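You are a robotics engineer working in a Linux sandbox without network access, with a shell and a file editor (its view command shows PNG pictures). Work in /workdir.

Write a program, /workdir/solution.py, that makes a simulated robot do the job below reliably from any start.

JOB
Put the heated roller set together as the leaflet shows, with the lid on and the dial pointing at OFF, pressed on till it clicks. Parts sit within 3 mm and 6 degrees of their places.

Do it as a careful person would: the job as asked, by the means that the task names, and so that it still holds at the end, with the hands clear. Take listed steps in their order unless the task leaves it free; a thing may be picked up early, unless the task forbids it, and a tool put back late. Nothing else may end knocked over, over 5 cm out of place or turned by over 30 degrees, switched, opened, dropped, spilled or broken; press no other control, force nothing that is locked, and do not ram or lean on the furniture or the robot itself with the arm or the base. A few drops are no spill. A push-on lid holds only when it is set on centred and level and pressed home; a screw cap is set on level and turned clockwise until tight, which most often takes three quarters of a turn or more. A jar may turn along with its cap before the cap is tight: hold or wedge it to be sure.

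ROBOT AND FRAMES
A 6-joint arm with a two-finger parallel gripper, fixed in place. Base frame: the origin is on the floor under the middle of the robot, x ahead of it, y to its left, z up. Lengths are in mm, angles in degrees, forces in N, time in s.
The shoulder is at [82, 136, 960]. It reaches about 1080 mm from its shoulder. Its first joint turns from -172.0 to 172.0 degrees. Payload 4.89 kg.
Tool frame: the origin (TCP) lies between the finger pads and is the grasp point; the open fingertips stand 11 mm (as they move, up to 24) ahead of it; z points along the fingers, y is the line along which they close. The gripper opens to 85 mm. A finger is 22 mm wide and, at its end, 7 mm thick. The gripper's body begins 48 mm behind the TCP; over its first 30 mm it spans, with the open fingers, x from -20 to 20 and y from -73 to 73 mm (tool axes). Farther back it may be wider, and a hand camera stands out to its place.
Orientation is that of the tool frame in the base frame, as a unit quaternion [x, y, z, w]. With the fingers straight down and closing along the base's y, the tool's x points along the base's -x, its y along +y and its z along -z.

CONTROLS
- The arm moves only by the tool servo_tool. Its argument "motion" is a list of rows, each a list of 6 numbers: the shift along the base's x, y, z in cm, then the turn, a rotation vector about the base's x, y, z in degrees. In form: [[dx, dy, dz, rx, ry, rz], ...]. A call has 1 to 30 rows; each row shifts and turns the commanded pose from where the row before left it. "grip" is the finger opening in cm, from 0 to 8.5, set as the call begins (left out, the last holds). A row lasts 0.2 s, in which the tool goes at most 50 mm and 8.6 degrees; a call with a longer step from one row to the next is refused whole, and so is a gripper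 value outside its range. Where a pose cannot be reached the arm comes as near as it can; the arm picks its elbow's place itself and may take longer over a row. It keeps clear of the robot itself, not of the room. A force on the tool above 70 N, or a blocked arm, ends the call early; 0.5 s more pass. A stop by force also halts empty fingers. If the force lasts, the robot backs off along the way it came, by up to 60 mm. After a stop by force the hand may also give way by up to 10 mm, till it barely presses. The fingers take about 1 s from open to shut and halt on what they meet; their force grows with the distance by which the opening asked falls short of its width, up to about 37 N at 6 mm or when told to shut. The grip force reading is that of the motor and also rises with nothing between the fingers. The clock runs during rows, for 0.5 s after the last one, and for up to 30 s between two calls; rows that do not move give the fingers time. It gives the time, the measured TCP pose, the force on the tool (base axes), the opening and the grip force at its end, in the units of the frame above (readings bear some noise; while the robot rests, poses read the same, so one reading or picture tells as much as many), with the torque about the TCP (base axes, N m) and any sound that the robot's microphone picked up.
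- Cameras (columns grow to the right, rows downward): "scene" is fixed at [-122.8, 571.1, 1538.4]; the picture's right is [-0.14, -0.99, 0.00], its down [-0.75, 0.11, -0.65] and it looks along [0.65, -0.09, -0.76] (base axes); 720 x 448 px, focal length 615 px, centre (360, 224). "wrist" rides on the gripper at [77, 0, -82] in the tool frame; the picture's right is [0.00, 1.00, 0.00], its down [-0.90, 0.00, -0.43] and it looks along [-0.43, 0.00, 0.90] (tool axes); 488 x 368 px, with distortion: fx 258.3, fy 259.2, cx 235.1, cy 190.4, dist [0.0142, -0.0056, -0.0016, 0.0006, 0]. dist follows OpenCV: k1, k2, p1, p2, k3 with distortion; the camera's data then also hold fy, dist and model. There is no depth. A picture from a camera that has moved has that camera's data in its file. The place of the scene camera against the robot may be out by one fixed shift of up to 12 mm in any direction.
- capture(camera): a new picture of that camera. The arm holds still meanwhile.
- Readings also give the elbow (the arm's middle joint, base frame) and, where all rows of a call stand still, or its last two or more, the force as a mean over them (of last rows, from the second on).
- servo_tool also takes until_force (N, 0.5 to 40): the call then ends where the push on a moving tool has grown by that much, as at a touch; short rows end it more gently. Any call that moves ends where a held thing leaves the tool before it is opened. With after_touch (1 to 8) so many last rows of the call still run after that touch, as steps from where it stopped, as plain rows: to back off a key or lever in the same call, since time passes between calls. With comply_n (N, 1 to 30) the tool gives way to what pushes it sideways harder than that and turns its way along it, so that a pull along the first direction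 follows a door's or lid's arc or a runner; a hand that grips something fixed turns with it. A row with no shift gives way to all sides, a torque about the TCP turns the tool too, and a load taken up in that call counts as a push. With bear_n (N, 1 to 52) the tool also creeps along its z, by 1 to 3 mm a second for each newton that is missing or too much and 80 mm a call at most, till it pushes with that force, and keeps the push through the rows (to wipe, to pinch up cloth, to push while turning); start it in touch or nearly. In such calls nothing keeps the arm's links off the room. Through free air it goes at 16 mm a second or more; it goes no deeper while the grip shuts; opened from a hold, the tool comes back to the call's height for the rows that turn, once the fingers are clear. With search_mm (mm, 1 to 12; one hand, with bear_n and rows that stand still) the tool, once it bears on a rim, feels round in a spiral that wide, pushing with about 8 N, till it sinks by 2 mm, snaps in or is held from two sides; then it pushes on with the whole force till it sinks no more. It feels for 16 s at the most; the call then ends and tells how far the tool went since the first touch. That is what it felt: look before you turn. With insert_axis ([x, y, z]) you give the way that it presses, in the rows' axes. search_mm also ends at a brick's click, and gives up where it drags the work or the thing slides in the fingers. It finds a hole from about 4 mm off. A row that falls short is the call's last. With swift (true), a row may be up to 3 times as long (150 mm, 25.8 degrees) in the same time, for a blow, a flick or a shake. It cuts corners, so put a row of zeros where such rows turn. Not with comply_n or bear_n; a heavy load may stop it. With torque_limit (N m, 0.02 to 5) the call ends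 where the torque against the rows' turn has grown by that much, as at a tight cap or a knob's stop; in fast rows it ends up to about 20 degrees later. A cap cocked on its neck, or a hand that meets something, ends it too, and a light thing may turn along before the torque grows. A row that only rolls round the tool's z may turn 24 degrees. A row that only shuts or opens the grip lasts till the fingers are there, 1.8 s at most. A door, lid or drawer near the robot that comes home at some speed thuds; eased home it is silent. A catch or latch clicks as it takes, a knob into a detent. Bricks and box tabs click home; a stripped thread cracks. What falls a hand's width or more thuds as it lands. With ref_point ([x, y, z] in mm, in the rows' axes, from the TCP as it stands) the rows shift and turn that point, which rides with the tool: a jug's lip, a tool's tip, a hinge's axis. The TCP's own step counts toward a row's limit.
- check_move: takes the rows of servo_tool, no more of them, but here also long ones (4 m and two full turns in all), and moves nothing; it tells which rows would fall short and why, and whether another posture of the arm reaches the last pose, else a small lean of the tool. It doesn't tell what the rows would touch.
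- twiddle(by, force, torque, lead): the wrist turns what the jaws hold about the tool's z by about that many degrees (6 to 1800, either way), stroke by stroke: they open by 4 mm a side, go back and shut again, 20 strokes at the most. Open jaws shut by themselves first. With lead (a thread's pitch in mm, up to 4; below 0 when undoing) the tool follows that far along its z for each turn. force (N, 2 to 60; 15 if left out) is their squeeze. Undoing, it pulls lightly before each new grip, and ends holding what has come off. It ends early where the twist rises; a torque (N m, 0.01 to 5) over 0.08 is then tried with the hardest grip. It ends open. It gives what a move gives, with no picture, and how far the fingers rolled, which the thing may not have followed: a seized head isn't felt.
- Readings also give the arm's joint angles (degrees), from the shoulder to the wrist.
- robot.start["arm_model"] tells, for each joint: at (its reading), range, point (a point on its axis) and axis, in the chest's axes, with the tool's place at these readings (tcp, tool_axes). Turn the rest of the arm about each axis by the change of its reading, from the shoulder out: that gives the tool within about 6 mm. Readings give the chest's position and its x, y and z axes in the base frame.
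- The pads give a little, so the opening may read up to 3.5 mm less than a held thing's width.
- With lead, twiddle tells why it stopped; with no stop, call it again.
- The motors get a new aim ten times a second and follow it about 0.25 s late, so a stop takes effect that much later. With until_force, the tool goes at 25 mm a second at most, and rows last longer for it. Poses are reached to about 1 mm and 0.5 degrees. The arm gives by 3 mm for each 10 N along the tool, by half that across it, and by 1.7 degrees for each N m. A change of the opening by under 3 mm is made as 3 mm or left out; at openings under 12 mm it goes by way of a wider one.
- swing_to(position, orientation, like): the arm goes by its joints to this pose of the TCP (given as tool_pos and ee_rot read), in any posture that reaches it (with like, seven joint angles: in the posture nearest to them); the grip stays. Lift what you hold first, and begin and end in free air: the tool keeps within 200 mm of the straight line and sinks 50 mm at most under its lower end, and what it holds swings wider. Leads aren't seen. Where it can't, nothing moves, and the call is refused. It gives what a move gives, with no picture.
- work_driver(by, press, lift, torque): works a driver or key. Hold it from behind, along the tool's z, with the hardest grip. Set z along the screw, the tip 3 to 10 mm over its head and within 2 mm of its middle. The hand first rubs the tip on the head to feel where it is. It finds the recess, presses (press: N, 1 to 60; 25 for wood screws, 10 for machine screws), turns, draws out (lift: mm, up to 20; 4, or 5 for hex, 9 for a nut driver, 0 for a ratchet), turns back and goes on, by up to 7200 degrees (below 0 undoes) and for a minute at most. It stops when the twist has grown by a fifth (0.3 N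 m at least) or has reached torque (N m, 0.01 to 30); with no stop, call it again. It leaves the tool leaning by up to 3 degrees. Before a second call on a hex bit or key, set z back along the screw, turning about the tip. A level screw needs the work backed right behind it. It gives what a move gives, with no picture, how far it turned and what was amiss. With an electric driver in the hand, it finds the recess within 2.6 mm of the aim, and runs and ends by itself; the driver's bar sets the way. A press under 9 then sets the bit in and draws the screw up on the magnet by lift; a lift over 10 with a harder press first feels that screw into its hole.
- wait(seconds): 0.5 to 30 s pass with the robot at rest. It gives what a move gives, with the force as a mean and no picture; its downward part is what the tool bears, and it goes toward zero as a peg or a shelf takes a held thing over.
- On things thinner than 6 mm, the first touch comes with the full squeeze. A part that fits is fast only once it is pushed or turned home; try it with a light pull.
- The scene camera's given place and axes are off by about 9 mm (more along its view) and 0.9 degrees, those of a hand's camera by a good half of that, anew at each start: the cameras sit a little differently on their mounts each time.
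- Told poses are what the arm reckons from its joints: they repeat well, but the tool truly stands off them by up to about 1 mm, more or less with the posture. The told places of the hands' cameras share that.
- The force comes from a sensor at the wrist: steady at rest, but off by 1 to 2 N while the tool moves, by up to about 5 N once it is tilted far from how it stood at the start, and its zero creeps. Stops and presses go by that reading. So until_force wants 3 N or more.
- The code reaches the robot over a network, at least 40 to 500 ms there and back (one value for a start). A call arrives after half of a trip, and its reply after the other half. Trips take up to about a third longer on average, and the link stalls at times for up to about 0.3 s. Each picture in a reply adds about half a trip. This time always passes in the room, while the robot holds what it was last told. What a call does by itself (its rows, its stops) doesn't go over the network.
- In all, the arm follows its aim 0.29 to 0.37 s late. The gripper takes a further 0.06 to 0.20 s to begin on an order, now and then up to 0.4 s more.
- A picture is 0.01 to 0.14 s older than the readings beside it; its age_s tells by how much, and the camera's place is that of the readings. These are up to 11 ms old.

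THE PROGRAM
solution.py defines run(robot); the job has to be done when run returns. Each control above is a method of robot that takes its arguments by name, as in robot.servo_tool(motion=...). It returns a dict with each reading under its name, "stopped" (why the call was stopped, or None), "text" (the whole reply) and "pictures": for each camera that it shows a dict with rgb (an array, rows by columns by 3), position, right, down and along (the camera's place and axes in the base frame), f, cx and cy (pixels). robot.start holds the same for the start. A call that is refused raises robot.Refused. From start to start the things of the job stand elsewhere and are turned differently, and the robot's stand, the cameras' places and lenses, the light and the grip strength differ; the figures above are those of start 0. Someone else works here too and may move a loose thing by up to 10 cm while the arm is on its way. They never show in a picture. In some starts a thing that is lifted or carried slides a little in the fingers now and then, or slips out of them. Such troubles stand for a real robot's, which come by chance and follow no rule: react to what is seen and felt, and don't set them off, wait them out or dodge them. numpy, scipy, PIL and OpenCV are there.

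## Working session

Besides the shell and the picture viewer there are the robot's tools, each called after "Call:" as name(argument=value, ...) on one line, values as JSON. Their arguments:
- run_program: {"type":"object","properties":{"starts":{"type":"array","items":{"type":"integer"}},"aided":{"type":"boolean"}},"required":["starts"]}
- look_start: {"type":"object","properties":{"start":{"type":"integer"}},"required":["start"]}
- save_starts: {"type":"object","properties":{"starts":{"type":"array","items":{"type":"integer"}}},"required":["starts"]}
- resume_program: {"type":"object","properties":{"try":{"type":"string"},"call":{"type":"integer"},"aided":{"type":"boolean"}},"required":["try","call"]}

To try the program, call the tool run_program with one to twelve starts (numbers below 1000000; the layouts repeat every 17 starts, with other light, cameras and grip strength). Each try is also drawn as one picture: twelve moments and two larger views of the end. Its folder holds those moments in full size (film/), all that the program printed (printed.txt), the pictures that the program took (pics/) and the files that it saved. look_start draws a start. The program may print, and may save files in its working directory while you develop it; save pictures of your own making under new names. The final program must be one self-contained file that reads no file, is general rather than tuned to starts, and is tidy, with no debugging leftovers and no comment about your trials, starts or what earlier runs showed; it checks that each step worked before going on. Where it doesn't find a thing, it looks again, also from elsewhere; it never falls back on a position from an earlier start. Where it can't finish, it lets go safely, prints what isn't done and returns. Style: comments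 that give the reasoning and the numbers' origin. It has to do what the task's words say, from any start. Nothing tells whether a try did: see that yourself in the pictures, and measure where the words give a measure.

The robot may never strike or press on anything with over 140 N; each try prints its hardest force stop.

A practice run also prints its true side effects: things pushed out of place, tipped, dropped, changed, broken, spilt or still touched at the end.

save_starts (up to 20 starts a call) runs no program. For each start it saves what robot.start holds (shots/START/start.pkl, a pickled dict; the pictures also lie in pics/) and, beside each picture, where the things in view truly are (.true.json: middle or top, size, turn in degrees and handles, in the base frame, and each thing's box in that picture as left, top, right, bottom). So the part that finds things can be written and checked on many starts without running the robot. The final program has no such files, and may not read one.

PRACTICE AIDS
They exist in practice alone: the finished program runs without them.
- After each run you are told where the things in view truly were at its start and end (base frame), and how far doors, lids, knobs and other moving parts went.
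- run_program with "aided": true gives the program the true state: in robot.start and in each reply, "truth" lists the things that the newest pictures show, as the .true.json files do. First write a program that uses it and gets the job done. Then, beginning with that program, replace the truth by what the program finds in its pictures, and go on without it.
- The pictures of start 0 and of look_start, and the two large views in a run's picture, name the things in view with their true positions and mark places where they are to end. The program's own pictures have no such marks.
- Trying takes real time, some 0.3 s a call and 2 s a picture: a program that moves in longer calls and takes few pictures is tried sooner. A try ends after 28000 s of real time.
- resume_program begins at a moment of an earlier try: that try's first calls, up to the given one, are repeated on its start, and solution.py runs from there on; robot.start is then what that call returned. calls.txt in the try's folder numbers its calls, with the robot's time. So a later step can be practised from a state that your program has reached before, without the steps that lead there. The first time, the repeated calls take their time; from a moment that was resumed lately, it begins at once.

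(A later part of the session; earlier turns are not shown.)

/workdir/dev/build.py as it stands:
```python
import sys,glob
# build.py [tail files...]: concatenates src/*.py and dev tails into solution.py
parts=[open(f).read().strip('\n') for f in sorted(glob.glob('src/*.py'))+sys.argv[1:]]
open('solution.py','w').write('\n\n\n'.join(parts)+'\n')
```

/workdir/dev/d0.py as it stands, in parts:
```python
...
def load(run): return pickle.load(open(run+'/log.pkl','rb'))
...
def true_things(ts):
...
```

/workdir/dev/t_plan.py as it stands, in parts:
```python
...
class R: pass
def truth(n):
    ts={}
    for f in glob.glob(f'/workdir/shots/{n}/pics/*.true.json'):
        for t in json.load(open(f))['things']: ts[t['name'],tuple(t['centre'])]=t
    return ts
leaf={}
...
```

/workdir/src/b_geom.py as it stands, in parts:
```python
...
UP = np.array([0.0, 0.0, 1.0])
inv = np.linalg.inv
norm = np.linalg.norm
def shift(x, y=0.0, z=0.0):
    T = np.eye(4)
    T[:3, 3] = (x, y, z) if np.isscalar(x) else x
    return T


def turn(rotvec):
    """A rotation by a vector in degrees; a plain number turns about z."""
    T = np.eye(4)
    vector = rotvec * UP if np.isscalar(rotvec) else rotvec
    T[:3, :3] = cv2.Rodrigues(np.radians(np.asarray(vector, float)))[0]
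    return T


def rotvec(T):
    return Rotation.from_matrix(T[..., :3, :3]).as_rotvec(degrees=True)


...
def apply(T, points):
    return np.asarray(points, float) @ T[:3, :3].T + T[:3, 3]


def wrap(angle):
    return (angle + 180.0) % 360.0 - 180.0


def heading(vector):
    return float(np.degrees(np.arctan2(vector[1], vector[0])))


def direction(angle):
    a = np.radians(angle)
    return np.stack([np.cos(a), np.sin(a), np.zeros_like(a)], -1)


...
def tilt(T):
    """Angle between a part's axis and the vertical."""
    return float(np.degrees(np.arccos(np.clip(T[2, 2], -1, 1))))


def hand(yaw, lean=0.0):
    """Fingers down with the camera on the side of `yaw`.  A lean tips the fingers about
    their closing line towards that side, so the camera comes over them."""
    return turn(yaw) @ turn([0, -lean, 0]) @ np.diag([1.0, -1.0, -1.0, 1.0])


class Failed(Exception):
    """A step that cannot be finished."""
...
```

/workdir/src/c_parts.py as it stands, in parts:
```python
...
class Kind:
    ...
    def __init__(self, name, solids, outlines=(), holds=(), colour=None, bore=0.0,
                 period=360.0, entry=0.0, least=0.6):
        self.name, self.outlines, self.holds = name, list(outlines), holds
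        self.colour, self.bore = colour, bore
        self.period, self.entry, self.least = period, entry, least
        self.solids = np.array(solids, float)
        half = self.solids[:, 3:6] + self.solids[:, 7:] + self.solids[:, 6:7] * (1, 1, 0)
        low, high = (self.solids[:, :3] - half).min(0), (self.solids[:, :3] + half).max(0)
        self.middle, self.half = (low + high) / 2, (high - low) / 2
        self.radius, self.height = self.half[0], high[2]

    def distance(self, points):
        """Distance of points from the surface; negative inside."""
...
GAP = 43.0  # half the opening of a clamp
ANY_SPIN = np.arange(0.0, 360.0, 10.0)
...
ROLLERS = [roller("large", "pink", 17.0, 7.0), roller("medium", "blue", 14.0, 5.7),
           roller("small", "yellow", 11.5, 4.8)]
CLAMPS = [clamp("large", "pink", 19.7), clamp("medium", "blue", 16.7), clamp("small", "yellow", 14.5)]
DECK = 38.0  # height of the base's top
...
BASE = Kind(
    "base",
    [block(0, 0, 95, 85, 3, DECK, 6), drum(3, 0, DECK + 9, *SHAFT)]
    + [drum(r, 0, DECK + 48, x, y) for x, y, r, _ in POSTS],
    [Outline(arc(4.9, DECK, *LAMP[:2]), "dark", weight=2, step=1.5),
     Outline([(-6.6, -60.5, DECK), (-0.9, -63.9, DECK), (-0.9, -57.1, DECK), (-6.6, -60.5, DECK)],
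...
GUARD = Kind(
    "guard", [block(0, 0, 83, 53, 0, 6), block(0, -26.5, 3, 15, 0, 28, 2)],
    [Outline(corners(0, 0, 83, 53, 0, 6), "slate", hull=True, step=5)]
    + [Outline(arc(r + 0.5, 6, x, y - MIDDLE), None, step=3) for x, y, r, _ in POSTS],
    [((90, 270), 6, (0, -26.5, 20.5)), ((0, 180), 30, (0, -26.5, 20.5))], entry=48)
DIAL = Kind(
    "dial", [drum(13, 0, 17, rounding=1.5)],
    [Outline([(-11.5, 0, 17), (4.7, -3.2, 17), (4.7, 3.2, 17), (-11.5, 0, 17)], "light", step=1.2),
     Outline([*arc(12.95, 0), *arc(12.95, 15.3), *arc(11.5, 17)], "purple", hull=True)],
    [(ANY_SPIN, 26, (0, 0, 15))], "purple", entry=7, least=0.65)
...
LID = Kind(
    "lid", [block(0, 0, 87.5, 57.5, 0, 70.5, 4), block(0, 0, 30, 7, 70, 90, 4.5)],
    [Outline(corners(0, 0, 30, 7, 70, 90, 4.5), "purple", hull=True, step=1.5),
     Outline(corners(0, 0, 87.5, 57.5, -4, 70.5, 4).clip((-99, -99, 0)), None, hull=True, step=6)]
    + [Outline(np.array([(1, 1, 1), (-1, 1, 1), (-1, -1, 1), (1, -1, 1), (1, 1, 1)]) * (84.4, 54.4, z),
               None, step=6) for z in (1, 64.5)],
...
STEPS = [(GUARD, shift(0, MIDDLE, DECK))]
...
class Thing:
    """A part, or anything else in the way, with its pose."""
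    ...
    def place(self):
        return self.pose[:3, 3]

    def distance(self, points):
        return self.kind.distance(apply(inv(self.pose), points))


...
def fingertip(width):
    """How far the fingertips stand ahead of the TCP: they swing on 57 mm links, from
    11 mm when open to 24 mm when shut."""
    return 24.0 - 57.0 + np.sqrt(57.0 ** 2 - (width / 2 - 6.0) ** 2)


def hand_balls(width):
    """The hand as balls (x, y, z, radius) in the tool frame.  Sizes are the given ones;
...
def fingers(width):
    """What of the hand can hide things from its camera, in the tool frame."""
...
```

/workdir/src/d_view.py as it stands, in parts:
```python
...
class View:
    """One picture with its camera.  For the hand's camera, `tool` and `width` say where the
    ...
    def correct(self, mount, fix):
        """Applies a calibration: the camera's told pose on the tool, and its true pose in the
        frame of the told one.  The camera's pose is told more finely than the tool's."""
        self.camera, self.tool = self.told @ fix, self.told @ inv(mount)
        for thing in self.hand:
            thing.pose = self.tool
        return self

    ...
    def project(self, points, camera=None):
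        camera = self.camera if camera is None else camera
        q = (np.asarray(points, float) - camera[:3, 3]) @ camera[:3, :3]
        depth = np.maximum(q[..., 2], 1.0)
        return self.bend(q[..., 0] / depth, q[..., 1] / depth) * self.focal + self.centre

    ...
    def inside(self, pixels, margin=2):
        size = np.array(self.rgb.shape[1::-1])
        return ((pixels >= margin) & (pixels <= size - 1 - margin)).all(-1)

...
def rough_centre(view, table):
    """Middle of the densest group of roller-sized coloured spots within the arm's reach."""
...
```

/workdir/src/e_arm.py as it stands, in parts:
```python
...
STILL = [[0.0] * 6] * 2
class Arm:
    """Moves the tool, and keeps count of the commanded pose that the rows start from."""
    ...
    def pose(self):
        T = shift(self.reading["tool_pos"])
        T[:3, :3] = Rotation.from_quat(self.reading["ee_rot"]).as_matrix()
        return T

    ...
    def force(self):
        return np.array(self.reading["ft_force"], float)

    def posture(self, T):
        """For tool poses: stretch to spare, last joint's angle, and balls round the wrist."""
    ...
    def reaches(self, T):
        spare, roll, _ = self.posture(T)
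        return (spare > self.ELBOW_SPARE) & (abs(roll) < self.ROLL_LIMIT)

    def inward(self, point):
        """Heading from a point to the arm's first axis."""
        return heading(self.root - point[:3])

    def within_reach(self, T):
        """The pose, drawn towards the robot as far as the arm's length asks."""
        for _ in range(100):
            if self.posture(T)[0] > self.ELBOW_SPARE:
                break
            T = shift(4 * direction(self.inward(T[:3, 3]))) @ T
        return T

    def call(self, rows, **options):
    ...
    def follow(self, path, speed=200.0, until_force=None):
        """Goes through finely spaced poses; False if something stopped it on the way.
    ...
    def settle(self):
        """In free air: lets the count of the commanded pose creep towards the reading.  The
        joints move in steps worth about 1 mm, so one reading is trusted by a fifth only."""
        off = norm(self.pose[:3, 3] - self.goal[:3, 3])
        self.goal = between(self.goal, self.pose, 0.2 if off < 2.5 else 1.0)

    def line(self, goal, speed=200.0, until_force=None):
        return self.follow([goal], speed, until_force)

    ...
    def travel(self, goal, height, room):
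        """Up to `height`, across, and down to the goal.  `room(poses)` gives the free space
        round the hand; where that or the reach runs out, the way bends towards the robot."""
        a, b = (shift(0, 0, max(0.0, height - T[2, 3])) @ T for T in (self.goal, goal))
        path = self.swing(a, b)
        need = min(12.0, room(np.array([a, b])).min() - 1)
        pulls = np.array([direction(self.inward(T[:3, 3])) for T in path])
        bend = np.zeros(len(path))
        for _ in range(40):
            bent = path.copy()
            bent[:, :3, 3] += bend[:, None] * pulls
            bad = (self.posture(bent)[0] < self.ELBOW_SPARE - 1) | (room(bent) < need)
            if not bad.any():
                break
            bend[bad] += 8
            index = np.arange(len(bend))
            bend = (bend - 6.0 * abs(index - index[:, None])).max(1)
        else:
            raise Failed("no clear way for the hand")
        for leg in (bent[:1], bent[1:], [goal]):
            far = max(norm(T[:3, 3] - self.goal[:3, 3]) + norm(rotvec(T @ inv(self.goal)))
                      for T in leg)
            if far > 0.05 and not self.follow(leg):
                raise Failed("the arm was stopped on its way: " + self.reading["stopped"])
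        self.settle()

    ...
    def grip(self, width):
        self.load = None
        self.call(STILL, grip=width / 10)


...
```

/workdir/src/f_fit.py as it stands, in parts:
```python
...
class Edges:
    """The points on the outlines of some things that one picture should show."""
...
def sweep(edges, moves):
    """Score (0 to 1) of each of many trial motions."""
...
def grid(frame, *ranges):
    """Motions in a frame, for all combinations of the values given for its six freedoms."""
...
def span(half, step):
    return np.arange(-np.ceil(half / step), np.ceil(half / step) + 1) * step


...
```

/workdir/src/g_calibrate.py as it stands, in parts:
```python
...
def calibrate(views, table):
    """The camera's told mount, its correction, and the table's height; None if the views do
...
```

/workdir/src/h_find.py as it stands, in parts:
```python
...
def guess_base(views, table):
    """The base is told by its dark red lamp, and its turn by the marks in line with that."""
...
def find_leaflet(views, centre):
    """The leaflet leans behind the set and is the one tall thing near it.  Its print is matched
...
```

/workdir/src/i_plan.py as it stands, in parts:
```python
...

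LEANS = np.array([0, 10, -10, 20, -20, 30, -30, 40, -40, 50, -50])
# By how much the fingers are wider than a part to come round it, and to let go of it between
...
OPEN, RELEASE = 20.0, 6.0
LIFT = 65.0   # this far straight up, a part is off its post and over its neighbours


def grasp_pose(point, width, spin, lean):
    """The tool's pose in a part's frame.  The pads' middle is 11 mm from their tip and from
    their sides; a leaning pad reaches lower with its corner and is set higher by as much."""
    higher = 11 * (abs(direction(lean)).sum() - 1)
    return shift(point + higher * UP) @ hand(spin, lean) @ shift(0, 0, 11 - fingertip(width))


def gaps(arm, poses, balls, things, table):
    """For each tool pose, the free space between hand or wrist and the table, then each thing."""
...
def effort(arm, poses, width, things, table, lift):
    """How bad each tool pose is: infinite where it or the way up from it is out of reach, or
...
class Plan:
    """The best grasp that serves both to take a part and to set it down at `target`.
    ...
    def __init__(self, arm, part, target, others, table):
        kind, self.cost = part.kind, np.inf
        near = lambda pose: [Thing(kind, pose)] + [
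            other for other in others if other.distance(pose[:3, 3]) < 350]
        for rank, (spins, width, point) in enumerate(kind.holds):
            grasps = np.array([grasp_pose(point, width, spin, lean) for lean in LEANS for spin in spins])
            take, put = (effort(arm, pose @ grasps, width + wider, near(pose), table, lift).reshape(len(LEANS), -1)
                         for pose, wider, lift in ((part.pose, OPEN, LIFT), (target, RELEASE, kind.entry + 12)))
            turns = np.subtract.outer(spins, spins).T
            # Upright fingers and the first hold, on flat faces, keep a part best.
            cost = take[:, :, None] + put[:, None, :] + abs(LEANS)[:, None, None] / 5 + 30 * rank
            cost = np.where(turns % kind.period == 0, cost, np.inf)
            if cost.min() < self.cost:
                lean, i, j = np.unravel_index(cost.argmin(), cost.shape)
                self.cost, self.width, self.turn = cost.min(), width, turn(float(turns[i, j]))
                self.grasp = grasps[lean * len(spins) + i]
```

```bash
cd /workdir; cat > /tmp/pl.py <<'E'
src=open('/workdir/dev/t_plan.py').read().split('for n in range(17)')[0]
exec(src)
for n,kind,step in ((1,GUARD,0),(7,GUARD,0),(16,GUARD,0),(1,CLAMPS[1],4),(11,CLAMPS[0],5),(13,CLAMPS[0],5),(16,CLAMPS[0],5),(9,LID,12)):
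    r=R(); r.start=pickle.load(open(f'/workdir/shots/{n}/start.pkl','rb')); arm=Arm(r)
    th=true_things(truth(n).values()); base=[t for t in th if t.kind is BASE][0]
    for part in [t for t in th if t.kind is kind]:
        seat=base.pose@STEPS[step][1]
        print('L',n,kind.name,'r %.0f'%norm((part.place-arm.root)[:2]),'rel yaw %.0f'%wrap(heading(part.pose[:3,0])-arm.inward(part.place)),'seat r %.0f'%norm((seat[:3,3]-arm.root)[:2]),'rel %.0f'%wrap(heading(seat[:3,0])-arm.inward(seat[:3,3])))
        spins,width,point=kind.holds[0]
        if norm((part.place-arm.root)[:2])<900 and kind.bore and n!=16: continue
        for spin in spins[::5 if kind.bore else 1]:
            G=np.array([grasp_pose(point,width,spin,l) for l in np.arange(-50,51,10)])
            for nm,P,lift in (('take',part.pose,65),('put',seat,kind.entry+12)):
                sp,ro,_=arm.posture(shift(0,0,lift)@P@G)
                g=gaps(arm,P@G,hand_balls(width+(20 if nm=='take' else 6)),[t for t in th if t is not part]+([leaf[n]] if n in leaf else []),740).min(-1)
                print('  ',spin,nm,' '.join('%4d%s%s'%(s,'r' if abs(o)>170 else ' ','x' if gg<.5 else ' ') for s,o,gg in zip(sp,ro,g)))
E
python /tmp/pl.py
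```

```text
L 1 guard r 1026 rel yaw 146 seat r 854 rel 81
   90 take -226   -199   -172   -146   -119    -93    -69    -46    -25     -9      3  
   90 put -142r  -102r   -58r   -12r    35r    83r   129r   172r   209r   239r   259r 
   270 take    3 x   -9 x  -25    -46    -69    -93   -119   -146   -172   -199   -226  
   270 put  259 x  239    209    172    129     83     35    -12    -58   -102   -142  
L 7 guard r 916 rel yaw -107 seat r 771 rel 75
   90 take  136 x  120 x   93     59     20    -23    -69   -116   -161   -205   -245  
   90 put  -56r   -16r    25r    71r   118r   165r   210r   253r   290r   319r   338r 
   270 take -245r  -205r  -161r  -116r   -69r   -23r    20r    59r    93r   120r   136r 
   270 put  338    319    290    253    210    165    118     71     25    -16    -56  
L 16 guard r 974 rel yaw 8 seat r 892 rel -13
   90 take -100    -87    -76    -67    -59    -53    -48    -44    -42    -41    -42  
   90 put   52 x   48     42     34     24     13      1    -11    -24    -37    -52  
   270 take  -42    -41    -42    -44    -48    -53    -59    -67    -76    -87   -100  
   270 put  -52    -37    -24    -11      1     13     24     34     42     48     52  
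L 1 medium clamp r 966 rel yaw 178 seat r 881 rel 82
   55 take -192 x -163 x -135 x -106 x  -77    -49    -22      2     25     43     57 x
   55 put -149   -115    -80    -44     -8     27     60     91    118    139    152  
   90 take  -67    -61    -57    -53    -51    -49    -49    -50    -52    -56    -62 x
   90 put -197r  -157r  -114r   -68r   -20r    27r    73r   115r   153r   184r   205r 
   125 take   37 x   30 x   16 x   -2 x  -24    -49    -76   -104   -133   -162   -191  
   125 put -176   -139    -99    -58    -15     27     68    107    143    172    193  
   263 take  -34 x  -33 x  -35    -38    -43    -49    -56    -64    -73    -83    -93  
   263 put  199    179    150    113     71     27    -19    -66   -111   -153   -192  
   298 take -169 x -143   -118    -94    -71    -49    -29    -11      3     14 x   20 x
   298 put  201    179    149    112     70     27    -18    -62   -106   -147   -186  
L 11 large clamp r 1024 rel yaw 176 seat r 874 rel 81
   55 take -257   -227   -197   -166   -136   -106    -78    -51    -28     -8      5  
   55 put -139   -106    -72    -36     -1     34     67     97    124    144    157  
   90 take -133   -126   -120   -115   -110   -106   -104   -103   -103   -104 x -108 x
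   90 put -189r  -149r  -106r   -60r   -13r    34r    79r   122r   159r   190r   211r 
   125 take  -26    -32    -45    -63    -83   -106   -131   -157   -184 x -212 x -239 x
   125 put -170   -133    -93    -51     -9     34     75    115    150    180    201  
   263 take  -81 x  -82 x  -86    -91    -98   -106   -116   -126   -136   -147   -159  
   263 put  205    185    156    119     78     34    -12    -58   -103   -145   -184  
   298 take -216 x -192 x -169 x -147 x -126 x -106    -88    -72    -59    -49    -43  
   298 put  208    187    156    119     77     34    -11    -56   -100   -141   -179  
L 11 large clamp r 646 rel yaw 170 seat r 874 rel 81
L 13 large clamp r 975 rel yaw 19 seat r 843 rel -2
   55 take  -14    -19    -26    -35    -45    -57    -70    -84    -99   -113   -129  
   55 put  180 x  163    142    118     91     64     35      6    -21    -49    -77  
   90 take -151 x -129 x -110    -91    -73    -57    -43    -30    -20    -12     -8  
   90 put   51 x   58 x   61     63     64     64     62     59     56     52     47  
   125 take -250 x -214 x -175   -136    -96    -57    -20     12     40     61     73  
   125 put  -75 x  -47    -19      9     37     64     89    112    132    148    158  
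   263 take  -29    -30    -34    -40    -48    -57    -68    -80    -93   -108   -124  
   263 put   21     30     39     48     56     64     70     75     79     81     80  
   298 take   59     49     30      5    -24    -57    -92   -129   -165   -201 x -235 x
   298 put  139    131    119    103     84     64     42     18     -4    -29    -54  
L 13 large clamp r 707 rel yaw -33 seat r 843 rel -2
L 16 large clamp r 708 rel yaw 24 seat r 939 rel -11
   55 take  223 x  226 x  225 x  221    216    208    199    188    177    164    151  
   55 put  103 x   85     61     32      1    -30    -64    -98   -132   -165   -196  
   90 take   90    115    140    164    187    208    227    243    256    265    269  
   90 put   -5 x   -7    -11    -16    -23    -30    -39    -49    -58    -68    -79  
   125 take    4 x   42 x   82 x  124    166    208    248    284    315    338    350  
   125 put -142   -118    -95    -73    -51    -30    -11      5     20     32     40  
   263 take  249 x  247    241    232    221    208    192    175    156    135    113  
   263 put -105    -90    -75    -60    -45    -30    -17     -5      5     14     21  
   298 take  336    326    306    278    245    208    169    130     90     53     17  
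   298 put   19     14      5     -4    -17    -30    -46    -62    -79    -97   -117  
L 16 large clamp r 694 rel yaw -171 seat r 939 rel -11
   55 take  110 x  134    157    179    201    222    241    259    274    287    296  
   55 put  103 x   85     61     32      1    -30    -64    -98   -132   -165   -196  
   90 take  238    239    237    234    229    222    213    202    188    173    156  
   90 put   -5 x   -7    -11    -16    -23    -30    -39    -49    -58    -68    -79  
   125 take  333    325    307    283    254    222    187    152    116     81     47  
   125 put -142   -118    -95    -73    -51    -30    -11      5     20     32     40  
   263 take  183 x  196    206    213    219    222    223    223    221    218    213  
   263 put -105    -90    -75    -60    -45    -30    -17     -5      5     14     21  
   298 take   65 x   96 x  128    160    192    222    250    275    295    310    317  
   298 put   19     14      5     -4    -17    -30    -46    -62    -79    -97   -117  
L 9 lid r 926 rel yaw 100 seat r 833 rel -10
   0 take  -79    -65    -52    -41    -30    -20    -12     -5      0      5      8  
   0 put  250    224    189    149    104     58     10    -37    -81   -123   -161  
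   180 take    8      5      0     -5    -12    -20    -30    -41    -52    -65    -79  
   180 put -161r  -123r   -81r   -37r    10r    58r   104r   149r   189r   224r   250r 
```

```bash
cd /workdir; python - <<'E'
p='src/i_plan.py'; s=open(p).read()
s=s.replace("LEANS = np.array([0, 10, -10, 20, -20, 30, -30, 40, -40, 50, -50])","LEANS = np.arange(-60, 61, 10)")
s=s.replace("LIFT = 65.0   # this far straight up, a part is off its post and over its neighbours\n","")
s=s.replace('''        near = lambda pose:''','''        # On the table a part may leave at a slant; off or onto a post it goes straight.
        lift = lambda pose: kind.entry + 12 if pose[2, 3] > table + DECK else 10
        near = lambda pose:''')
s=s.replace('''near(pose), table, lift).reshape(len(LEANS), -1)
                         for pose, wider, lift in ((part.pose, OPEN, LIFT), (target, RELEASE, kind.entry + 12)))''','''near(pose), table, lift(pose)).reshape(len(LEANS), -1)
                         for pose, wider in ((part.pose, OPEN), (target, RELEASE)))''')
s=s.replace("30 * rank","15 * rank")
s+='''

def detour(arm, part, target, others, table, spots):
    """Where no one grasp serves both ends: the pose, on one of some free spots of the table,
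    at which the part is best set down and taken anew.  None if there is none."""
    best = np.inf, None
    for spot, yaw in itertools.product(spots, np.arange(0, 360, 30)):
        stop = Thing(part.kind, shift(*spot[:2], table) @ turn(yaw))
        if all(other.distance(apply(stop.pose, part.kind.box)).min() > 10 for other in others):
            cost = Plan(arm, part, stop.pose, others, table).cost
            if cost < best[0]:
                cost += Plan(arm, stop, target, others, table).cost
                best = min(best, (cost, stop.pose), key=lambda option: option[0])
    return best[1]
'''
open(p,'w').write(s)
p='src/c_parts.py'; s=open(p).read()
s=s.replace('''        self.radius, self.height = self.half[0], high[2]
''','''        self.radius, self.height = self.half[0], high[2]
        self.box = self.middle + self.half * list(itertools.product(np.linspace(-1, 1, 5), repeat=3))
''')
open(p,'w').write(s)

p='src/e_arm.py'; s=open(p).read()
s=s.replace('''        for leg in (bent[:1], bent[1:], [goal]):
            far = max(norm(T[:3, 3] - self.goal[:3, 3]) + norm(rotvec(T @ inv(self.goal)))
                      for T in leg)
            if far > 0.05 and not self.follow(leg):''','''        for leg in (bent[:1], bent[1:], [goal]):
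            far = max(norm(T[:3, 3] - self.goal[:3, 3]) + norm(rotvec(T @ inv(self.goal)))
                      for T in leg)
            if far > 0.3 and not self.follow(leg):''')
open(p,'w').write(s)
E
cat > src/j_job.py <<'E'
# ---------------------------------------------------------------- the job

TABLE = 740.0   # a table's usual height, as a first guess; the calibration measures it
SAFE = 115.0    # over the table; the fitted rollers, at 100, are the tallest things but the leaflet
HIGH = 300.0    # height of the TCP for wide views; the leaflet ends at 265
TOUCH = 6.0     # a force that is well over the sensor's 2 N of error in motion
# Where to look, as (outward, leftward, turn of the hand) from the base: the parts lie within
# about 350 mm of it, and one wide view covers about 500 by 350 mm.
SURVEY = [(-150, -230, -20), (-170, 0, 0), (-150, 230, 20), (90, 230, 0), (90, 0, 0), (90, -230, 0)]


class Job:
    def __init__(self, robot):
        self.robot, self.arm = robot, Arm(robot)
        self.table, self.calibration = TABLE, None
        self.camera = inv(self.arm.pose) @ View(robot.start["pictures"]["wrist"]).told
        self.base, self.leaflet = None, None
        self.steps = list(STEPS)            # those still to do
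        self.loose, self.fitted = [], []
        self.vacated = []                   # places on the table where parts stood
        self.held, self.in_hand = None, None    # the part in the fingers, its pose in the tool

    def things(self, *but):
        return [thing for thing in (self.base, self.leaflet, *self.loose, *self.fitted)
                if thing and thing not in but]

    # ------------------------------------------------------------ moving

    def balls(self):
        """The hand and its load in the tool frame."""
        balls = hand_balls(self.arm.width)
        if self.held:
            box = apply(self.in_hand, self.held.kind.box)
            balls = np.vstack([balls, np.column_stack([box, np.zeros(len(box))])])
        return balls

    def room(self, poses):
        tall = [self.leaflet] if self.leaflet else []
        return gaps(self.arm, poses, self.balls(), tall, self.table).min(-1)

    def aloft(self, pose):
        """The pose, raised till hand and load pass over all but the leaflet."""
        balls = self.balls()
        lowest = (apply(pose, balls[:, :3])[:, 2] - balls[:, 3]).min()
        return self.arm.within_reach(shift(0, 0, max(self.table + SAFE - lowest, 0)) @ pose)

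    def go_over(self, pose):
        goal = self.aloft(pose)
        self.arm.travel(goal, max(goal[2, 3], self.aloft(self.arm.goal)[2, 3]), self.room)

    def feel(self, pose):
        """Goes straight to a pose, slowly; False if it touches something on the way."""
        return self.arm.line(pose, 20, TOUCH)

    def withdraw(self):
        """Straight up out of the parts; 65 mm take a part off its post."""
        self.arm.line(self.arm.within_reach(shift(0, 0, 65) @ self.arm.goal), 80)

    # ------------------------------------------------------------ looking

    def snap(self):
        picture = self.robot.capture(camera="wrist")["pictures"]["wrist"]
        view = View(picture, self.arm.pose, self.arm.width)
        return view.correct(*self.calibration) if self.calibration else view

    def look_at(self, point, height, skew=0.0):
        """A picture of a point with the TCP so high over the table.  The hand leans outward
        where it must for reach.  The point is put 14 degrees off the fingers' direction, in
        the middle of what they leave free of the picture."""
        point = np.array([*point[:2], self.table + 20])
        for level, lean in itertools.product((height, HIGH), (0, -10, -20, -30, -40)):
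            pose = hand(self.arm.inward(point) + skew, lean)
            sight, eye = apply(pose @ turn([0, -14, 0]), UP), apply(pose, self.camera[:3, 3])
            pose[:3, 3] = point - eye + sight * (self.table + level + eye[2] - point[2]) / sight[2]
            if self.arm.reaches(pose) and self.room(pose[None])[0] > 15:
                break
        self.go_over(pose)
        return self.snap()

    def scan(self, centre, offsets, height=HIGH):
        """Pictures of points round a centre, but for those at the robot's own body."""
        outward = -direction(self.arm.inward(centre))
        for out, left, skew in offsets:
            point = centre + out * outward + left * np.cross(UP, outward)
            if norm((point - self.arm.root)[:2]) > 350:
                yield self.look_at(point, height, skew)

    def on_table(self, point):
        return np.array([*point[:2], self.table])

    def survey(self):
        """Calibrates the camera, and finds base, leaflet and parts."""
        centre = rough_centre(View(self.robot.start["pictures"]["scene"]), self.table)
        if centre is None:
            centre = rough_centre(View(self.robot.capture(camera="scene")["pictures"]["scene"]), self.table)
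        if centre is None:
            raise Failed("the set is not in sight")
        self.arm.grip(85)
        views = [self.look_at(centre, HIGH)]
        seen = [pose[:3, 3] for pose in guess_base(views, self.table)]
        middle = min(seen, key=lambda place: norm(place - centre), default=centre)
        for wider in (1.0, 0.6, 1.6):
            views += self.scan(middle, np.array(SURVEY) * (wider, wider, 1 / wider))
            result = calibrate(views, self.table)
            if result:
                *self.calibration, self.table = result
                views = [view.correct(*self.calibration) for view in views]
                if self.spot_base(views, middle) and norm((self.base.place - middle)[:2]) < 100:
                    break
                middle = self.base.place if self.base else middle
        if not self.base:
            raise Failed("the base is not found" if self.calibration else "the rollers are not found")
        self.leaflet = find_leaflet(views, self.base.place)
        if not self.leaflet:
            views += self.scan(self.base.place, [(160, left, 0) for left in (-300, -100, 100, 300)])
            self.leaflet = find_leaflet(views, self.base.place)
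        self.take_stock(views, self.base.place, 560)
        self.check_base(self.look_at(self.base.place, 190))

    def spot_base(self, views, near):
        sightings = find(BASE, views, self.on_table(near), 600, [])
        if sightings:
            pose = sightings[0][1].pose
            for part in self.fitted:
                part.pose = pose @ inv(self.base.pose) @ part.pose
            self.base = sightings[0][1]
        return bool(sightings)

    def check_base(self, view):
        """Measures the base, with what is on it, in a close picture; looks for it if it is gone."""
        others = [*self.loose, *([self.held] if self.held else [])]
        before = [(thing, thing.pose) for thing in (self.base, *self.fitted)]
        found = measure(self.base, [view], others, 3, leeway=(1.5, 1.5, 0.5, 0, 0, 0.5), riders=self.fitted)
        if found is not None and found < 0.35:
            for thing, pose in before:
                thing.pose = pose
            views = []
            for view in self.scan(self.base.place, [(0, 0, -50), (0, 0, 50), (-100, 0, 0), (0, 0, -110), (0, 0, 110)], 260):
                views.append(view)
                if len(views) > 1 and self.spot_base(views, self.base.place):
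                    return
            raise Failed("the base is gone")

    def missing(self, kind):
        return sum(step[0] is kind for step in self.steps) - sum(part.kind is kind for part in self.loose)

    def take_stock(self, views, centre, half):
        """Finds in the pictures those parts whose place is not known.  The lid comes before the
        dial, which its handle resembles; the clamps' sizes compete for each ring."""
        for kinds in (ROLLERS, [GUARD], [LID], [DIAL], CLAMPS):
            sightings = [sighting for kind in kinds if self.missing(kind)
                         for sighting in find(kind, views, self.on_table(centre), half, self.things())]
            for _, part in sorted(sightings, key=lambda sighting: -sighting[0]):
                if self.missing(part.kind) and all(norm(part.place - other.place) > 25 for other in self.loose):
                    self.loose.append(part)

    def review(self, view, part):
        """Measures a part and its neighbours in a close picture.  Those that are not where they
        were are struck from the list, and sought in that picture.  True if the part is there."""
        for other in sorted(self.loose, key=lambda other: other is not part):
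            if other is part:
                found = examine(part, [view], self.things(part), 5) or 0
                gone = found < part.kind.least
            else:
                trial = Thing(other.kind, other.pose)
                near = norm(other.place - part.place) < 200 and view.inside(view.project(other.place), 30)
                found = measure(trial, [view], self.things(other), 2) if near else None
                gone = found is not None and found < 0.4 * other.kind.least
            if gone:
                self.loose.remove(other)
        self.take_stock([view], part.place, 250)
        return part in self.loose

    def search(self, kind, near):
        """Looks for a part round the place where it was last known, then over the whole set."""
        self.arm.grip(85)
        ring = [(0, 0, 0)] + [(*130 * direction(angle)[:2], 0) for angle in (180, 90, 0, 270)]
        for centre, offsets, height in ((near, ring, 200), (self.base.place, np.array(SURVEY) * 1.3, HIGH)):
            views = []
            for view in self.scan(centre, offsets, height):
                views.append(view)
                self.take_stock(views, centre, 300 if height < HIGH else 650)
                if any(part.kind is kind for part in self.loose):
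                    return
        raise Failed(f"the {kind.name} is not found")

    # ------------------------------------------------------------ handling

    def plan(self, part, seat):
        """A grasp for the part, and the pose that it goes to: None for its seat."""
        others, target = self.things(part), self.base.pose @ seat
        plan = Plan(self.arm, part, target, others, self.table)
        if plan.cost < np.inf:
            return plan, None
        spots = sorted(self.vacated, key=lambda spot: norm(spot - part.place))[:4]
        stop = detour(self.arm, part, target, others, self.table, [*spots, part.place])
        if stop is None:
            raise Failed(f"the hand cannot get at the {part.kind.name}")
        return Plan(self.arm, part, stop, others, self.table), stop

    def take(self, part, seat):
        """Looks at a part from close by and takes it.  Gives the plan, or None if it failed."""
        self.arm.grip(85)
        plan, stop = self.plan(part, seat)
        self.go_over(part.pose @ plan.grasp)
        if not self.review(self.snap(), part):
            return None
        plan, stop = self.plan(part, seat)
        grasp = part.pose @ plan.grasp
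        self.arm.grip(min(plan.width + OPEN, 85))
        self.go_over(grasp)
        if self.feel(self.arm.within_reach(shift(0, 0, 50) @ grasp)) and self.feel(grasp):
            self.arm.grip(0)
            if abs(self.arm.width - plan.width) < 2:
                self.hold(part, plan.width)
                self.withdraw()
                return plan, stop
            self.arm.grip(min(plan.width + OPEN, 85))
        self.withdraw()
        return None

    def hold(self, part, width):
        """Notes how the part sits in the fingers.  As it still stands, its height and tilt are
        known; what the fit in the hand makes of them is that fit's own error."""
        view = self.snap()
        self.loose.remove(part)
        # The closing pads have drawn the part into their middle.
        middle = next(point for _, size, point in part.kind.holds if size == width)
        off = apply(inv(view.tool) @ part.pose, middle)[1]
        part.pose = shift(-off * view.tool[:3, 1]) @ part.pose
        measure(part, [view], [], 1, span(6, 2) if part.kind.period > 10 else (0,), (1, 1, 0.1, 0, 0, 3))
        self.vacated.append(part.place)
        self.held, self.in_hand, self.arm.load = part, inv(view.tool) @ part.pose, width
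        self.bias = inv(self.fit_in_hand(view)[0]) @ self.in_hand

    def fit_in_hand(self, view):
        """The held part's pose in the tool, as it may slide and turn between the pads."""
        part = Thing(self.held.kind, view.tool @ self.in_hand)
        frame = view.tool @ shift(0, 0, fingertip(self.arm.load) - 11)
        moves = grid(frame, span(5, 1), 0, 3 + span(6, 1), 0, span(10, 1.5), 0)
        scores = sweep([Edges(view, [part])], moves)
        scores -= 0.002 * norm(rotvec(moves), axis=1)
        part.pose = moves[scores.argmax()] @ part.pose
        for _ in range(2):
            move, found, _ = settle([Edges(view, [part])], frame, (2, 0.3, 2, 0.1, 3, 0.1))
            part.pose = move @ part.pose
        return inv(view.tool) @ part.pose, found

    def check_grip(self, view):
        """Takes note of a slide in the fingers, if it is more than the fit's own scatter."""
        pose, found = self.fit_in_hand(view)
        pose = pose @ self.bias
        box = self.held.kind.box
        if found > 0.7 * self.held.kind.least and norm(apply(pose, box) - apply(self.in_hand, box), axis=1).max() > 1.5:
            self.in_hand = pose
        self.held.pose = view.tool @ self.in_hand

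    def put(self, target, entry):
        """Sets the held part down at target(), which follows the base as that is measured.
        From `entry` over it on, the way down is straight.  True if it went all the way."""
        tool = lambda above=0.0: shift(0, 0, above) @ target() @ inv(self.in_hand)
        short = lambda: (self.arm.pose @ self.in_hand)[2, 3] - target()[2, 3]
        for attempt in range(3):
            self.go_over(tool())
            for _ in range(4):
                view = self.snap()
                self.check_grip(view)
                if entry:
                    self.check_base(view)
                hover = self.arm.within_reach(tool(entry + 12))
                error = apply(hover @ self.in_hand, self.held.kind.box) - apply(self.arm.goal @ self.in_hand, self.held.kind.box)
                sideways, down = norm(error[:, :2], axis=1).max(), -error[:, 2].mean()
                if sideways > 10:
                    self.go_over(hover)
                if not self.feel(hover) or (sideways < 3 and down < 25):
                    break
            self.feel(tool(-5))
            if entry and entry - 8 < short() < entry + 4 and short() > 2.5 or (self.held.kind is LID and 2.5 < short() < 9):
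                self.spiral()
                if short() < entry - 4:
                    self.feel(shift(0, 0, -short() - 5) @ self.arm.goal)
            if short() < 2.5:
                return True
            self.arm.line(self.arm.within_reach(shift(0, 0, entry + 12 - min(short(), entry)) @ self.arm.goal), 40)
        return False

    def spiral(self):
        """Lets a part that stands on a rim feel for its hole."""
        self.arm.call(STILL, bear_n=8, search_mm=4, insert_axis=[0, 0, -1])
        self.arm.goal = self.arm.pose

    def let_go(self):
        """Releases the held part, and measures where it stands."""
        part, width = self.held, self.arm.load
        part.pose = self.arm.pose @ self.in_hand
        self.held = None
        self.arm.grip(width + RELEASE)
        self.withdraw()
        self.arm.grip(85)
        return part

    def seated(self, part, seat):
        """Whether a picture from above shows the part in its seat, within half of the 3 mm and
        two thirds of the 6 degrees that are allowed."""
        self.go_over(self.arm.goal)
        view = self.snap()
        target = self.base.pose @ seat
        part.pose = shift(*part.place[:2], target[2, 3]) @ turn(heading(part.pose[:3, 0]))
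        self.fitted.append(part)
        self.check_base(view)
        self.fitted.remove(part)
        found = measure(part, [view], self.things(), 2, span(12, 4) if part.kind.period > 10 else (0,)) or 0
        off = inv(self.base.pose @ seat) @ part.pose
        yaw = wrap(heading(off[:3, 0]) * 360 / part.kind.period) * part.kind.period / 360
        return found > 0.7 * part.kind.least and norm(off[:2, 3]) < 2.2 and (abs(yaw) < 4 or part.kind in ROLLERS)

    def press(self, dial):
        """Presses the dial on with the shut fingertips till it snaps."""
        poses = np.array([dial.pose @ shift(0, 0, DIAL.height) @ hand(spin, lean) @ shift(-11 * np.sign(-lean), 0, -fingertip(12))
                          for lean in (0, -10, 10, -20, 20, -30, 30) for spin in ANY_SPIN])
        cost = effort(self.arm, poses, 0, self.things(dial), self.table, 20) + np.arange(len(poses)) // len(ANY_SPIN) * 5
        pose = poses[cost.argmin()]
        self.arm.grip(0)
        self.go_over(pose)
        self.feel(shift(0, 0, 20) @ pose)
        self.feel(shift(0, 0, -6) @ pose)
        # The arm yields 1 mm to 2 N; a push fit takes 45 N at most.
        for _ in range(9):
            if self.snapped() or self.arm.force[2] > 52:
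                break
            self.arm.line(shift(0, 0, -4) @ self.arm.goal, 15)
        self.withdraw()
        self.arm.grip(85)
        return self.snapped()

    def snapped(self):
        return any("snap" in sound or "click" in sound for sound in self.arm.heard)

    def do_step(self, kind, seat):
        near = self.base.place
        for _ in range(8):
            if not any(part.kind is kind for part in self.loose):
                self.search(kind, near)
            part = min((part for part in self.loose if part.kind is kind), key=lambda part: norm(part.place - near))
            near = part.place
            try:
                taken = self.take(part, seat)
                if not taken:
                    continue
                plan, stop = taken
                self.arm.heard = []
                if stop is not None:
                    self.put(lambda: stop @ plan.turn, 0)
                    self.loose.append(self.let_go())
                    near = part.place
                    continue
                if not self.put(lambda: self.base.pose @ seat @ plan.turn, kind.entry):
                    raise Failed(f"the {kind.name} does not go into its place")
            except Slipped:
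                near, self.held = self.arm.pose[:3, 3], None
                self.withdraw()
                continue
            self.let_go()
            if self.seated(part, seat) and (kind is not DIAL or self.press(part) and self.seated(part, seat @ shift(0, 0, -2))):
                self.fitted.append(part)
                return
            self.loose.append(part)
            near = part.place
        raise Failed(f"the {kind.name} could not be fitted")

    def run(self):
        self.survey()
        while self.steps:
            self.do_step(*self.steps[0])
            self.steps.pop(0)
        self.arm.line(self.arm.within_reach(shift(0, 0, 60) @ self.arm.goal))


def run(robot):
    job = Job(robot)
    try:
        job.run()
        print("The roller set is put together.")
    except (Failed, robot.Refused) as reason:
        print(f"Not done: {reason}.  Still to fit:", ", ".join(kind.name for kind, _ in job.steps))
E
cat > dev/t_log.py <<'E'
import pickle, time, traceback
LOG=[]; NOTES=[]; TRUTH={}
np.set_printoptions(suppress=True,precision=1,linewidth=200)
def _fmt(T):
    return '(%.1f %.1f %.1f y%.1f t%.1f)'%(*T[:3,3],heading(T[:3,0]),tilt(T))
def note(*a):
    NOTES.append(' '.join(str(x) for x in a))
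class Spy:
    def __init__(s,r): s.r=r; s.start=r.start; s.Refused=r.Refused; s.n=0; s.t=0; s.truth=None
    def servo_tool(s,**k):
        s.n+=1; r=s.r.servo_tool(**k); s.t=r['time']
        extra=[x for x in r['text'].split('\n') if x.split(':')[0] not in ('time','tool_pos','ee_rot','ft_force','wrist_torque','gripper_width','grasp_force','joint angles','elbow','chest position','chest axes','mean force',"joints allow a turn about the tool's z of")]
        extra=[x.replace("the force on the tool changed by as much as was asked; the commanded pose now lies on the row's line, as far along as the tool got",'TOUCH') for x in extra]
        if extra or 'bear_n' in k or norm(r['ft_force'])>5: note('    #%d t%.0f'%(s.n,s.t),r['tool_pos'],'F',r['ft_force'],'w',r['gripper_width'],{a:b for a,b in k.items() if a!='motion'},extra)
        return r
    def capture(s,**k):
        s.n+=1; r=s.r.capture(**k); s.truth=r.get('truth'); return r
def _wrap(obj,name,fn):
    old=getattr(obj,name)
    def new(*a,**k): return fn(old,*a,**k)
    setattr(obj,name,new)
def _snap(old,job):
    v=old(job); import sys
    f=sys._getframe(2); names=[]
    while f and len(names)<3:
        if f.f_code.co_name not in('new','<lambda>') and not f.f_code.co_name.startswith('_'): names.append(f.f_code.co_name)
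        f=f.f_back
    LOG.append(dict(name=(job.steps[0][0].name if job.steps else '')+' '+names[0],call=job.robot.n,pic=v.picture,tool=job.arm.pose,goal=job.arm.goal,width=job.arm.width,truth=job.robot.truth,
        things=[(t.kind.name,t.pose.copy()) for t in job.things()],held=job.held and job.held.kind.name,in_hand=job.in_hand,step=len(STEPS)-len(job.steps),cal=job.calibration,table=job.table))
    v.idx=len(LOG)-1
    note('  pic',v.idx,'#%d'%job.robot.n,'t%.0f'%job.robot.t,'<'.join(names),'lag',job.arm.pose[:3,3]-job.arm.goal[:3,3])
    return v
_wrap(Job,'snap',_snap)
def _truth(view,thing):
    tr=LOG[view.idx]['truth']
    if not tr: return ''
    m=apply(thing.pose,thing.kind.middle+((0,thing.kind.radius*(1-np.cos(np.radians(GAP)))/2,0) if thing.kind.bore else 0))
    key=thing.kind.name.split()
    c=[t for t in tr if all(k in t['name'] for k in key) and ('clamp' in t['name'])==bool(thing.kind.bore)]
    if not c: return ''
    t=min(c,key=lambda t:norm(m-t['centre']))
    return 'err %s yaw %.1f truetilt %s'%(m-t['centre'],wrap(heading(thing.pose[:3,0])-t['yaw']),t['tilt'])
_measure=measure; QUIET=[0]
def measure(thing,views,*a,**k):
    p=thing.pose; f=_measure(thing,views,*a,**k)
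    if not QUIET[0]: note('    measure',thing.kind.name,f and round(f,2),_fmt(thing.pose),'moved',thing.place-p[:3,3],'%.1f'%wrap(heading(thing.pose[:3,0])-heading(p[:3,0])),_truth(views[0],thing))
    return f
_examine=examine
def examine(thing,views,*a,**k):
    p=thing.pose; QUIET[0]+=1; f=_examine(thing,views,*a,**k); QUIET[0]-=1
    if not QUIET[0]: note('    examine',thing.kind.name,f and round(f,2),_fmt(thing.pose),'moved',thing.place-p[:3,3],'%.1f'%wrap(heading(thing.pose[:3,0])-heading(p[:3,0])),_truth(views[0],thing))
    return f
_find=find
def find(kind,*a,**k):
    QUIET[0]+=1; r=_find(kind,*a,**k); QUIET[0]-=1
    note('    find',kind.name,[(round(float(f),2),_fmt(t.pose)) for f,t in r]); return r
def _plan(old,job,part,seat):
    p,stop=old(job,part,seat); G=part.pose@p.grasp
    note('    plan cost %.0f w %.0f spin %.0f lean %.0f roll %.0f spare %.0f'%(p.cost,p.width,heading(np.cross(UP,p.grasp[:3,1])),np.degrees(np.arcsin(p.grasp[2,0])),job.arm.posture(G)[1],job.arm.posture(G)[0]),'' if stop is None else 'DETOUR '+_fmt(stop))
    return p,stop
_wrap(Job,'plan',_plan)
def _fih(old,job,view):
    r=old(job,view); T=r[0]; d=inv(job.in_hand)@T
    foot=T[:3,3]-job.in_hand[:3,3]
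    note('    inhand %.2f'%r[1],'foot',foot,'rot',rotvec(T@inv(job.in_hand)),'H',job.in_hand[:3,3],'w',job.arm.width); return r
_wrap(Job,'fit_in_hand',_fih)
def _cg(old,job,view):
    H=job.in_hand; old(job,view)
    note('    grip','SLID foot %s rot %s'%(job.in_hand[:3,3]-H[:3,3],rotvec(job.in_hand@inv(H))) if H is not job.in_hand else 'same',_truth(view,job.held))
_wrap(Job,'check_grip',_cg)
def _say(name):
    def f(old,job,*a,**k):
        if name=='do_step': note('STEP',len(STEPS)-len(job.steps),a[0].name,'#%d'%job.robot.n,'t%.0f'%job.robot.t)
        try: r=old(job,*a,**k)
        except Slipped: note('  !!SLIPPED in',name); raise
        if name!='do_step': note(' ',name,'->',bool(r) if name in('take','put','seated','press','review') else '')
        return r
    _wrap(Job,name,f)
for _n in 'do_step take put seated press search spiral review'.split(): _say(_n)
_run=run
def run(robot):
    t=time.process_time(); spy=Spy(robot)
    try: _run(spy)
    except Exception: note(traceback.format_exc()); print(traceback.format_exc()[-400:])
    finally:
        open('notes.txt','w').write('\n'.join(NOTES)+'\n')
        pickle.dump(dict(log=LOG,start=robot.start),open('log.pkl','wb'))
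        s='\n'.join(NOTES)
        print('pics',len(LOG),'calls',spy.n,'t %.0f'%spy.t,'cpu %.0f'%(time.process_time()-t),{k:s.count(k) for k in('SLID','SLIPPED in take','SLIPPED in put','spiral','search ->','False','DETOUR') if k in s})
E
python dev/build.py dev/t_log.py; python -c "import solution"; python dev/t_plan.py | cut -c1-200
```

```text
 0(14) d10/-90/0 r5/-170/0 r5/30/0 r5/-90/0 p15/-125/0 p9/-125/0 p9/125/0 r5/-140/0 r5/-40/0 p8/-62/0 p8/-125/0 l9/-70/0 d7/0/0 1.5s
 1(14) d30/180/-30 r5/-120/0 r5/170/0 r5/10/0 medium clamp NONE p9/-55/0 p9/-55/0 r5/-120/0 r5/-50/0 p8/-118/0 p7/-83/0 l9/-90/0 d8/180/0 1.2s
 2(14) d9/-90/0 r5/-100/0 r5/170/0 r5/40/0 p14/-125/0 p9/-125/0 p10/-55/0 r5/-80/0 r5/-60/0 p8/-83/0 p9/-62/0 l8/-80/0 d8/180/0 1.3s
 3(14) d9/-90/0 r5/-80/0 r5/-90/0 r5/120/0 p14/-125/0 p9/-55/0 p10/-55/0 r5/60/0 r5/-130/0 p7/-118/0 p8/-125/0 l8/-110/0 d7/180/0 1.5s
 4(14) d11/-90/-10 r5/50/0 r5/20/0 r5/30/0 p14/-125/0 p9/-125/0 p10/-125/0 r5/70/0 r5/120/0 p8/-62/0 p8/118/0 l9/-110/0 d7/180/0 1.4s
 5(14) d9/-90/0 r5/-40/0 r5/80/0 r5/10/0 p14/-125/0 p9/-55/0 p10/-125/0 r5/-80/0 r5/80/0 p8/-55/0 p7/-76/0 l9/90/0 d8/180/0 1.4s
 6(14) d12/90/-20 r5/-20/0 r5/40/0 r5/170/0 p13/55/0 p10/125/0 p10/-125/0 r5/110/0 r5/-80/0 p7/83/0 p7/97/0 l10/70/0 d8/180/0 1.3s
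 7(14) d30/0/30 r5/-100/0 r5/-40/0 r5/-20/0 p14/-125/0 p10/-55/0 p10/-55/0 r5/20/0 r5/50/0 p7/-111/0 p9/-90/0 l8/-100/0 d7/180/0 1.3s
 8(14) d12/-90/-20 r5/40/0 r5/-120/0 r5/-20/0 p15/-55/0 p19/62/30 p9/-125/0 r5/120/0 r5/130/0 p8/-83/0 p8/-125/0 l9/70/0 d9/180/0 1.1s
 9(14) d13/-90/-10 r5/-90/0 r5/170/0 r5/-70/0 p13/-55/0 p10/55/0 p10/-55/0 r5/-110/0 r5/50/0 p8/69/0 p7/-62/0 l9/-110/0 d14/180/-30 1.2s
10(14) d9/-90/0 r5/-50/0 r5/-40/0 r5/160/0 p13/-125/0 p10/125/0 p9/-125/0 r5/50/0 r5/-100/0 p7/-104/0 p7/-111/0 l8/-110/0 d8/180/0 1.3s
11(14) d10/-90/-10 r5/-90/0 r5/0/0 r5/60/0 p14/-55/0 large clamp NONE p9/-125/0 r5/20/0 r5/110/0 p8/-111/0 p14/104/20 l10/70/0 d9/180/-10 1.2s
12(14) d9/-90/0 r5/-30/0 r5/-160/0 r5/120/0 p14/-55/0 p9/-55/0 p10/-55/0 r5/160/0 r5/-50/0 p7/-90/0 p8/-90/0 l8/-90/0 d8/180/0 1.3s
13(14) d11/-90/0 r5/-100/0 r5/-30/0 r5/-100/0 p13/55/0 p32/-83/-50 p10/55/0 r5/-120/0 r5/140/0 p7/62/0 p7/55/0 l10/90/0 d7/180/0 1.3s
14(14) d10/-90/0 r5/140/0 r5/60/0 r5/100/0 p14/-55/0 p10/-125/0 p9/-125/0 r5/-150/0 r5/-50/0 p8/76/0 p7/-125/0 l9/-100/0 d9/180/0 1.2s
15(14) d9/-90/0 r5/-100/0 r5/80/0 r5/140/0 p13/-55/0 p10/-55/0 p9/-125/0 r5/170/0 r5/10/0 p8/-69/0 p8/-111/0 l9/-90/0 d7/180/0 1.3s
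16(14) d25/0/-20 r5/-70/0 r8/40/-10 r5/100/0 p13/-55/0 p28/-97/40 p10/55/0 r8/60/-10 r5/-40/0 p15/76/-20 p8/-62/0 l10/110/0 d9/180/-10 1.1s
```

Call:
run_program(starts=[0,2], aided=true)

```text
start 0: the program ran to its end; ended at 281 s after 155 calls; force stops 0; side effects: hot clamp1 is still touched; picture: runs/012_start0/film.png
truly, at the start (base frame, mm): heated roller base middle [547.0, 577.0, 783.0], turned 40.0 degrees; grey heat guard middle [434.0, 765.0, 754.0], turned -43.0 degrees; large heated roller middle [455.0, 409.0, 768.0], turned -180.0 degrees; large roller clamp middle [408.0, 477.0, 758.0], turned -14.0 degrees; medium heated roller middle [289.0, 722.0, 768.0], turned 50.0 degrees; medium roller clamp middle [291.0, 534.0, 758.0], turned -128.0 degrees; large heated roller middle [369.0, 535.0, 768.0], turned -39.0 degrees; large roller clamp middle [406.0, 361.0, 758.0], turned 105.0 degrees; small heated roller middle [501.0, 342.0, 768.0], turned -18.0 degrees; small roller clamp middle [408.0, 663.0, 758.0], turned -106.0 degrees; small heated roller middle [261.0, 646.0, 768.0], turned -78.0 degrees; small roller clamp middle [282.0, 471.0, 758.0], turned 36.0 degrees; clear roller lid middle [712.0, 455.0, 785.0], turned 126.0 degrees; purple heat dial middle [635.0, 285.0, 748.0], turned -99.0 degrees; folded pink t-shirt middle [785.0, 213.0, 770.0], turned -44.0 degrees; folded teal t-shirt middle [776.0, 209.0, 750.0], turned -46.0 degrees
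truly, at the end (base frame, mm): heated roller base middle [547.0, 577.0, 783.0], turned 40.0 degrees; grey heat guard middle [535.0, 593.0, 792.0], turned 40.0 degrees; large heated roller middle [560.0, 648.0, 812.0], turned -170.0 degrees; large roller clamp middle [408.0, 477.0, 758.0], turned -14.0 degrees; medium heated roller middle [518.0, 612.0, 812.0], turned 30.0 degrees; medium roller clamp middle [516.0, 618.0, 869.0], turned 36.0 degrees; large heated roller middle [476.0, 579.0, 812.0], turned -44.0 degrees; large roller clamp middle [406.0, 361.0, 758.0], turned 105.0 degrees; small heated roller middle [501.0, 342.0, 768.0], turned -18.0 degrees; small roller clamp middle [408.0, 663.0, 758.0], turned -106.0 degrees; small heated roller middle [261.0, 646.0, 768.0], turned -78.0 degrees; small roller clamp middle [282.0, 471.0, 758.0], turned 36.0 degrees; clear roller lid middle [712.0, 455.0, 785.0], turned 126.0 degrees; purple heat dial middle [635.0, 285.0, 748.0], turned -99.0 degrees; leaflet middle [663.0, 814.0, 873.0], turned -51.0 degrees
Not done: the medium clamp does not go into its place.  Still to fit: medium clamp, large clamp, large clamp, small roller, small roller, small clamp, small clamp, dial, lid
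pics 32 calls 155 t 281 cpu 27 {'SLID': 1, 'False': 4}

start 2: the program ran to its end; ended at 344 s after 152 calls; force stops 0; side effects: hot clamp1 is still touched; picture: runs/012_start2/film.png
truly, at the start (base frame, mm): heated roller base middle [807.0, 188.0, 783.0], turned -86.0 degrees; grey heat guard middle [838.0, 429.0, 754.0], turned -89.0 degrees; large heated roller middle [729.0, 34.0, 768.0], turned 1.0 degrees; large roller clamp middle [730.0, 487.0, 758.0], turned -6.0 degrees; medium heated roller middle [620.0, 420.0, 768.0], turned -50.0 degrees; medium roller clamp middle [674.0, 188.0, 758.0], turned -2.0 degrees; large heated roller middle [626.0, 316.0, 768.0], turned 154.0 degrees; large roller clamp middle [601.0, -9.0, 758.0], turned 145.0 degrees; small heated roller middle [665.0, -83.0, 768.0], turned -117.0 degrees; small roller clamp middle [671.0, 111.0, 758.0], turned 138.0 degrees; small heated roller middle [687.0, 378.0, 768.0], turned -100.0 degrees; small roller clamp middle [940.0, 227.0, 758.0], turned 162.0 degrees; clear roller lid middle [891.0, -24.0, 785.0], turned -85.0 degrees; purple heat dial middle [612.0, 72.0, 748.0], turned -122.0 degrees
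truly, at the end (base frame, mm): heated roller base middle [807.0, 188.0, 783.0], turned -86.0 degrees; grey heat guard middle [826.0, 190.0, 792.0], turned -86.0 degrees; large heated roller middle [848.0, 245.0, 812.0], turned 44.0 degrees; large roller clamp middle [730.0, 487.0, 758.0], turned -6.0 degrees; medium heated roller middle [853.0, 191.0, 812.0], turned -66.0 degrees; medium roller clamp middle [855.0, 190.0, 866.0], turned -89.0 degrees; large heated roller middle [856.0, 138.0, 812.0], turned 117.0 degrees; large roller clamp middle [601.0, -9.0, 758.0], turned 145.0 degrees; small heated roller middle [665.0, -83.0, 768.0], turned -117.0 degrees; small roller clamp middle [671.0, 111.0, 758.0], turned 138.0 degrees; small heated roller middle [687.0, 378.0, 768.0], turned -100.0 degrees; small roller clamp middle [940.0, 227.0, 758.0], turned 162.0 degrees; clear roller lid middle [891.0, -24.0, 785.0], turned -85.0 degrees; purple heat dial middle [612.0, 72.0, 748.0], turned -122.0 degrees; leaflet middle [1100.0, 253.0, 873.0], turned -89.0 degrees
Not done: the medium clamp does not go into its place.  Still to fit: medium clamp, large clamp, large clamp, small roller, small roller, small clamp, small clamp, dial, lid
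pics 29 calls 152 t 344 cpu 26 {'SLID': 4, 'spiral': 3, 'False': 1}
```

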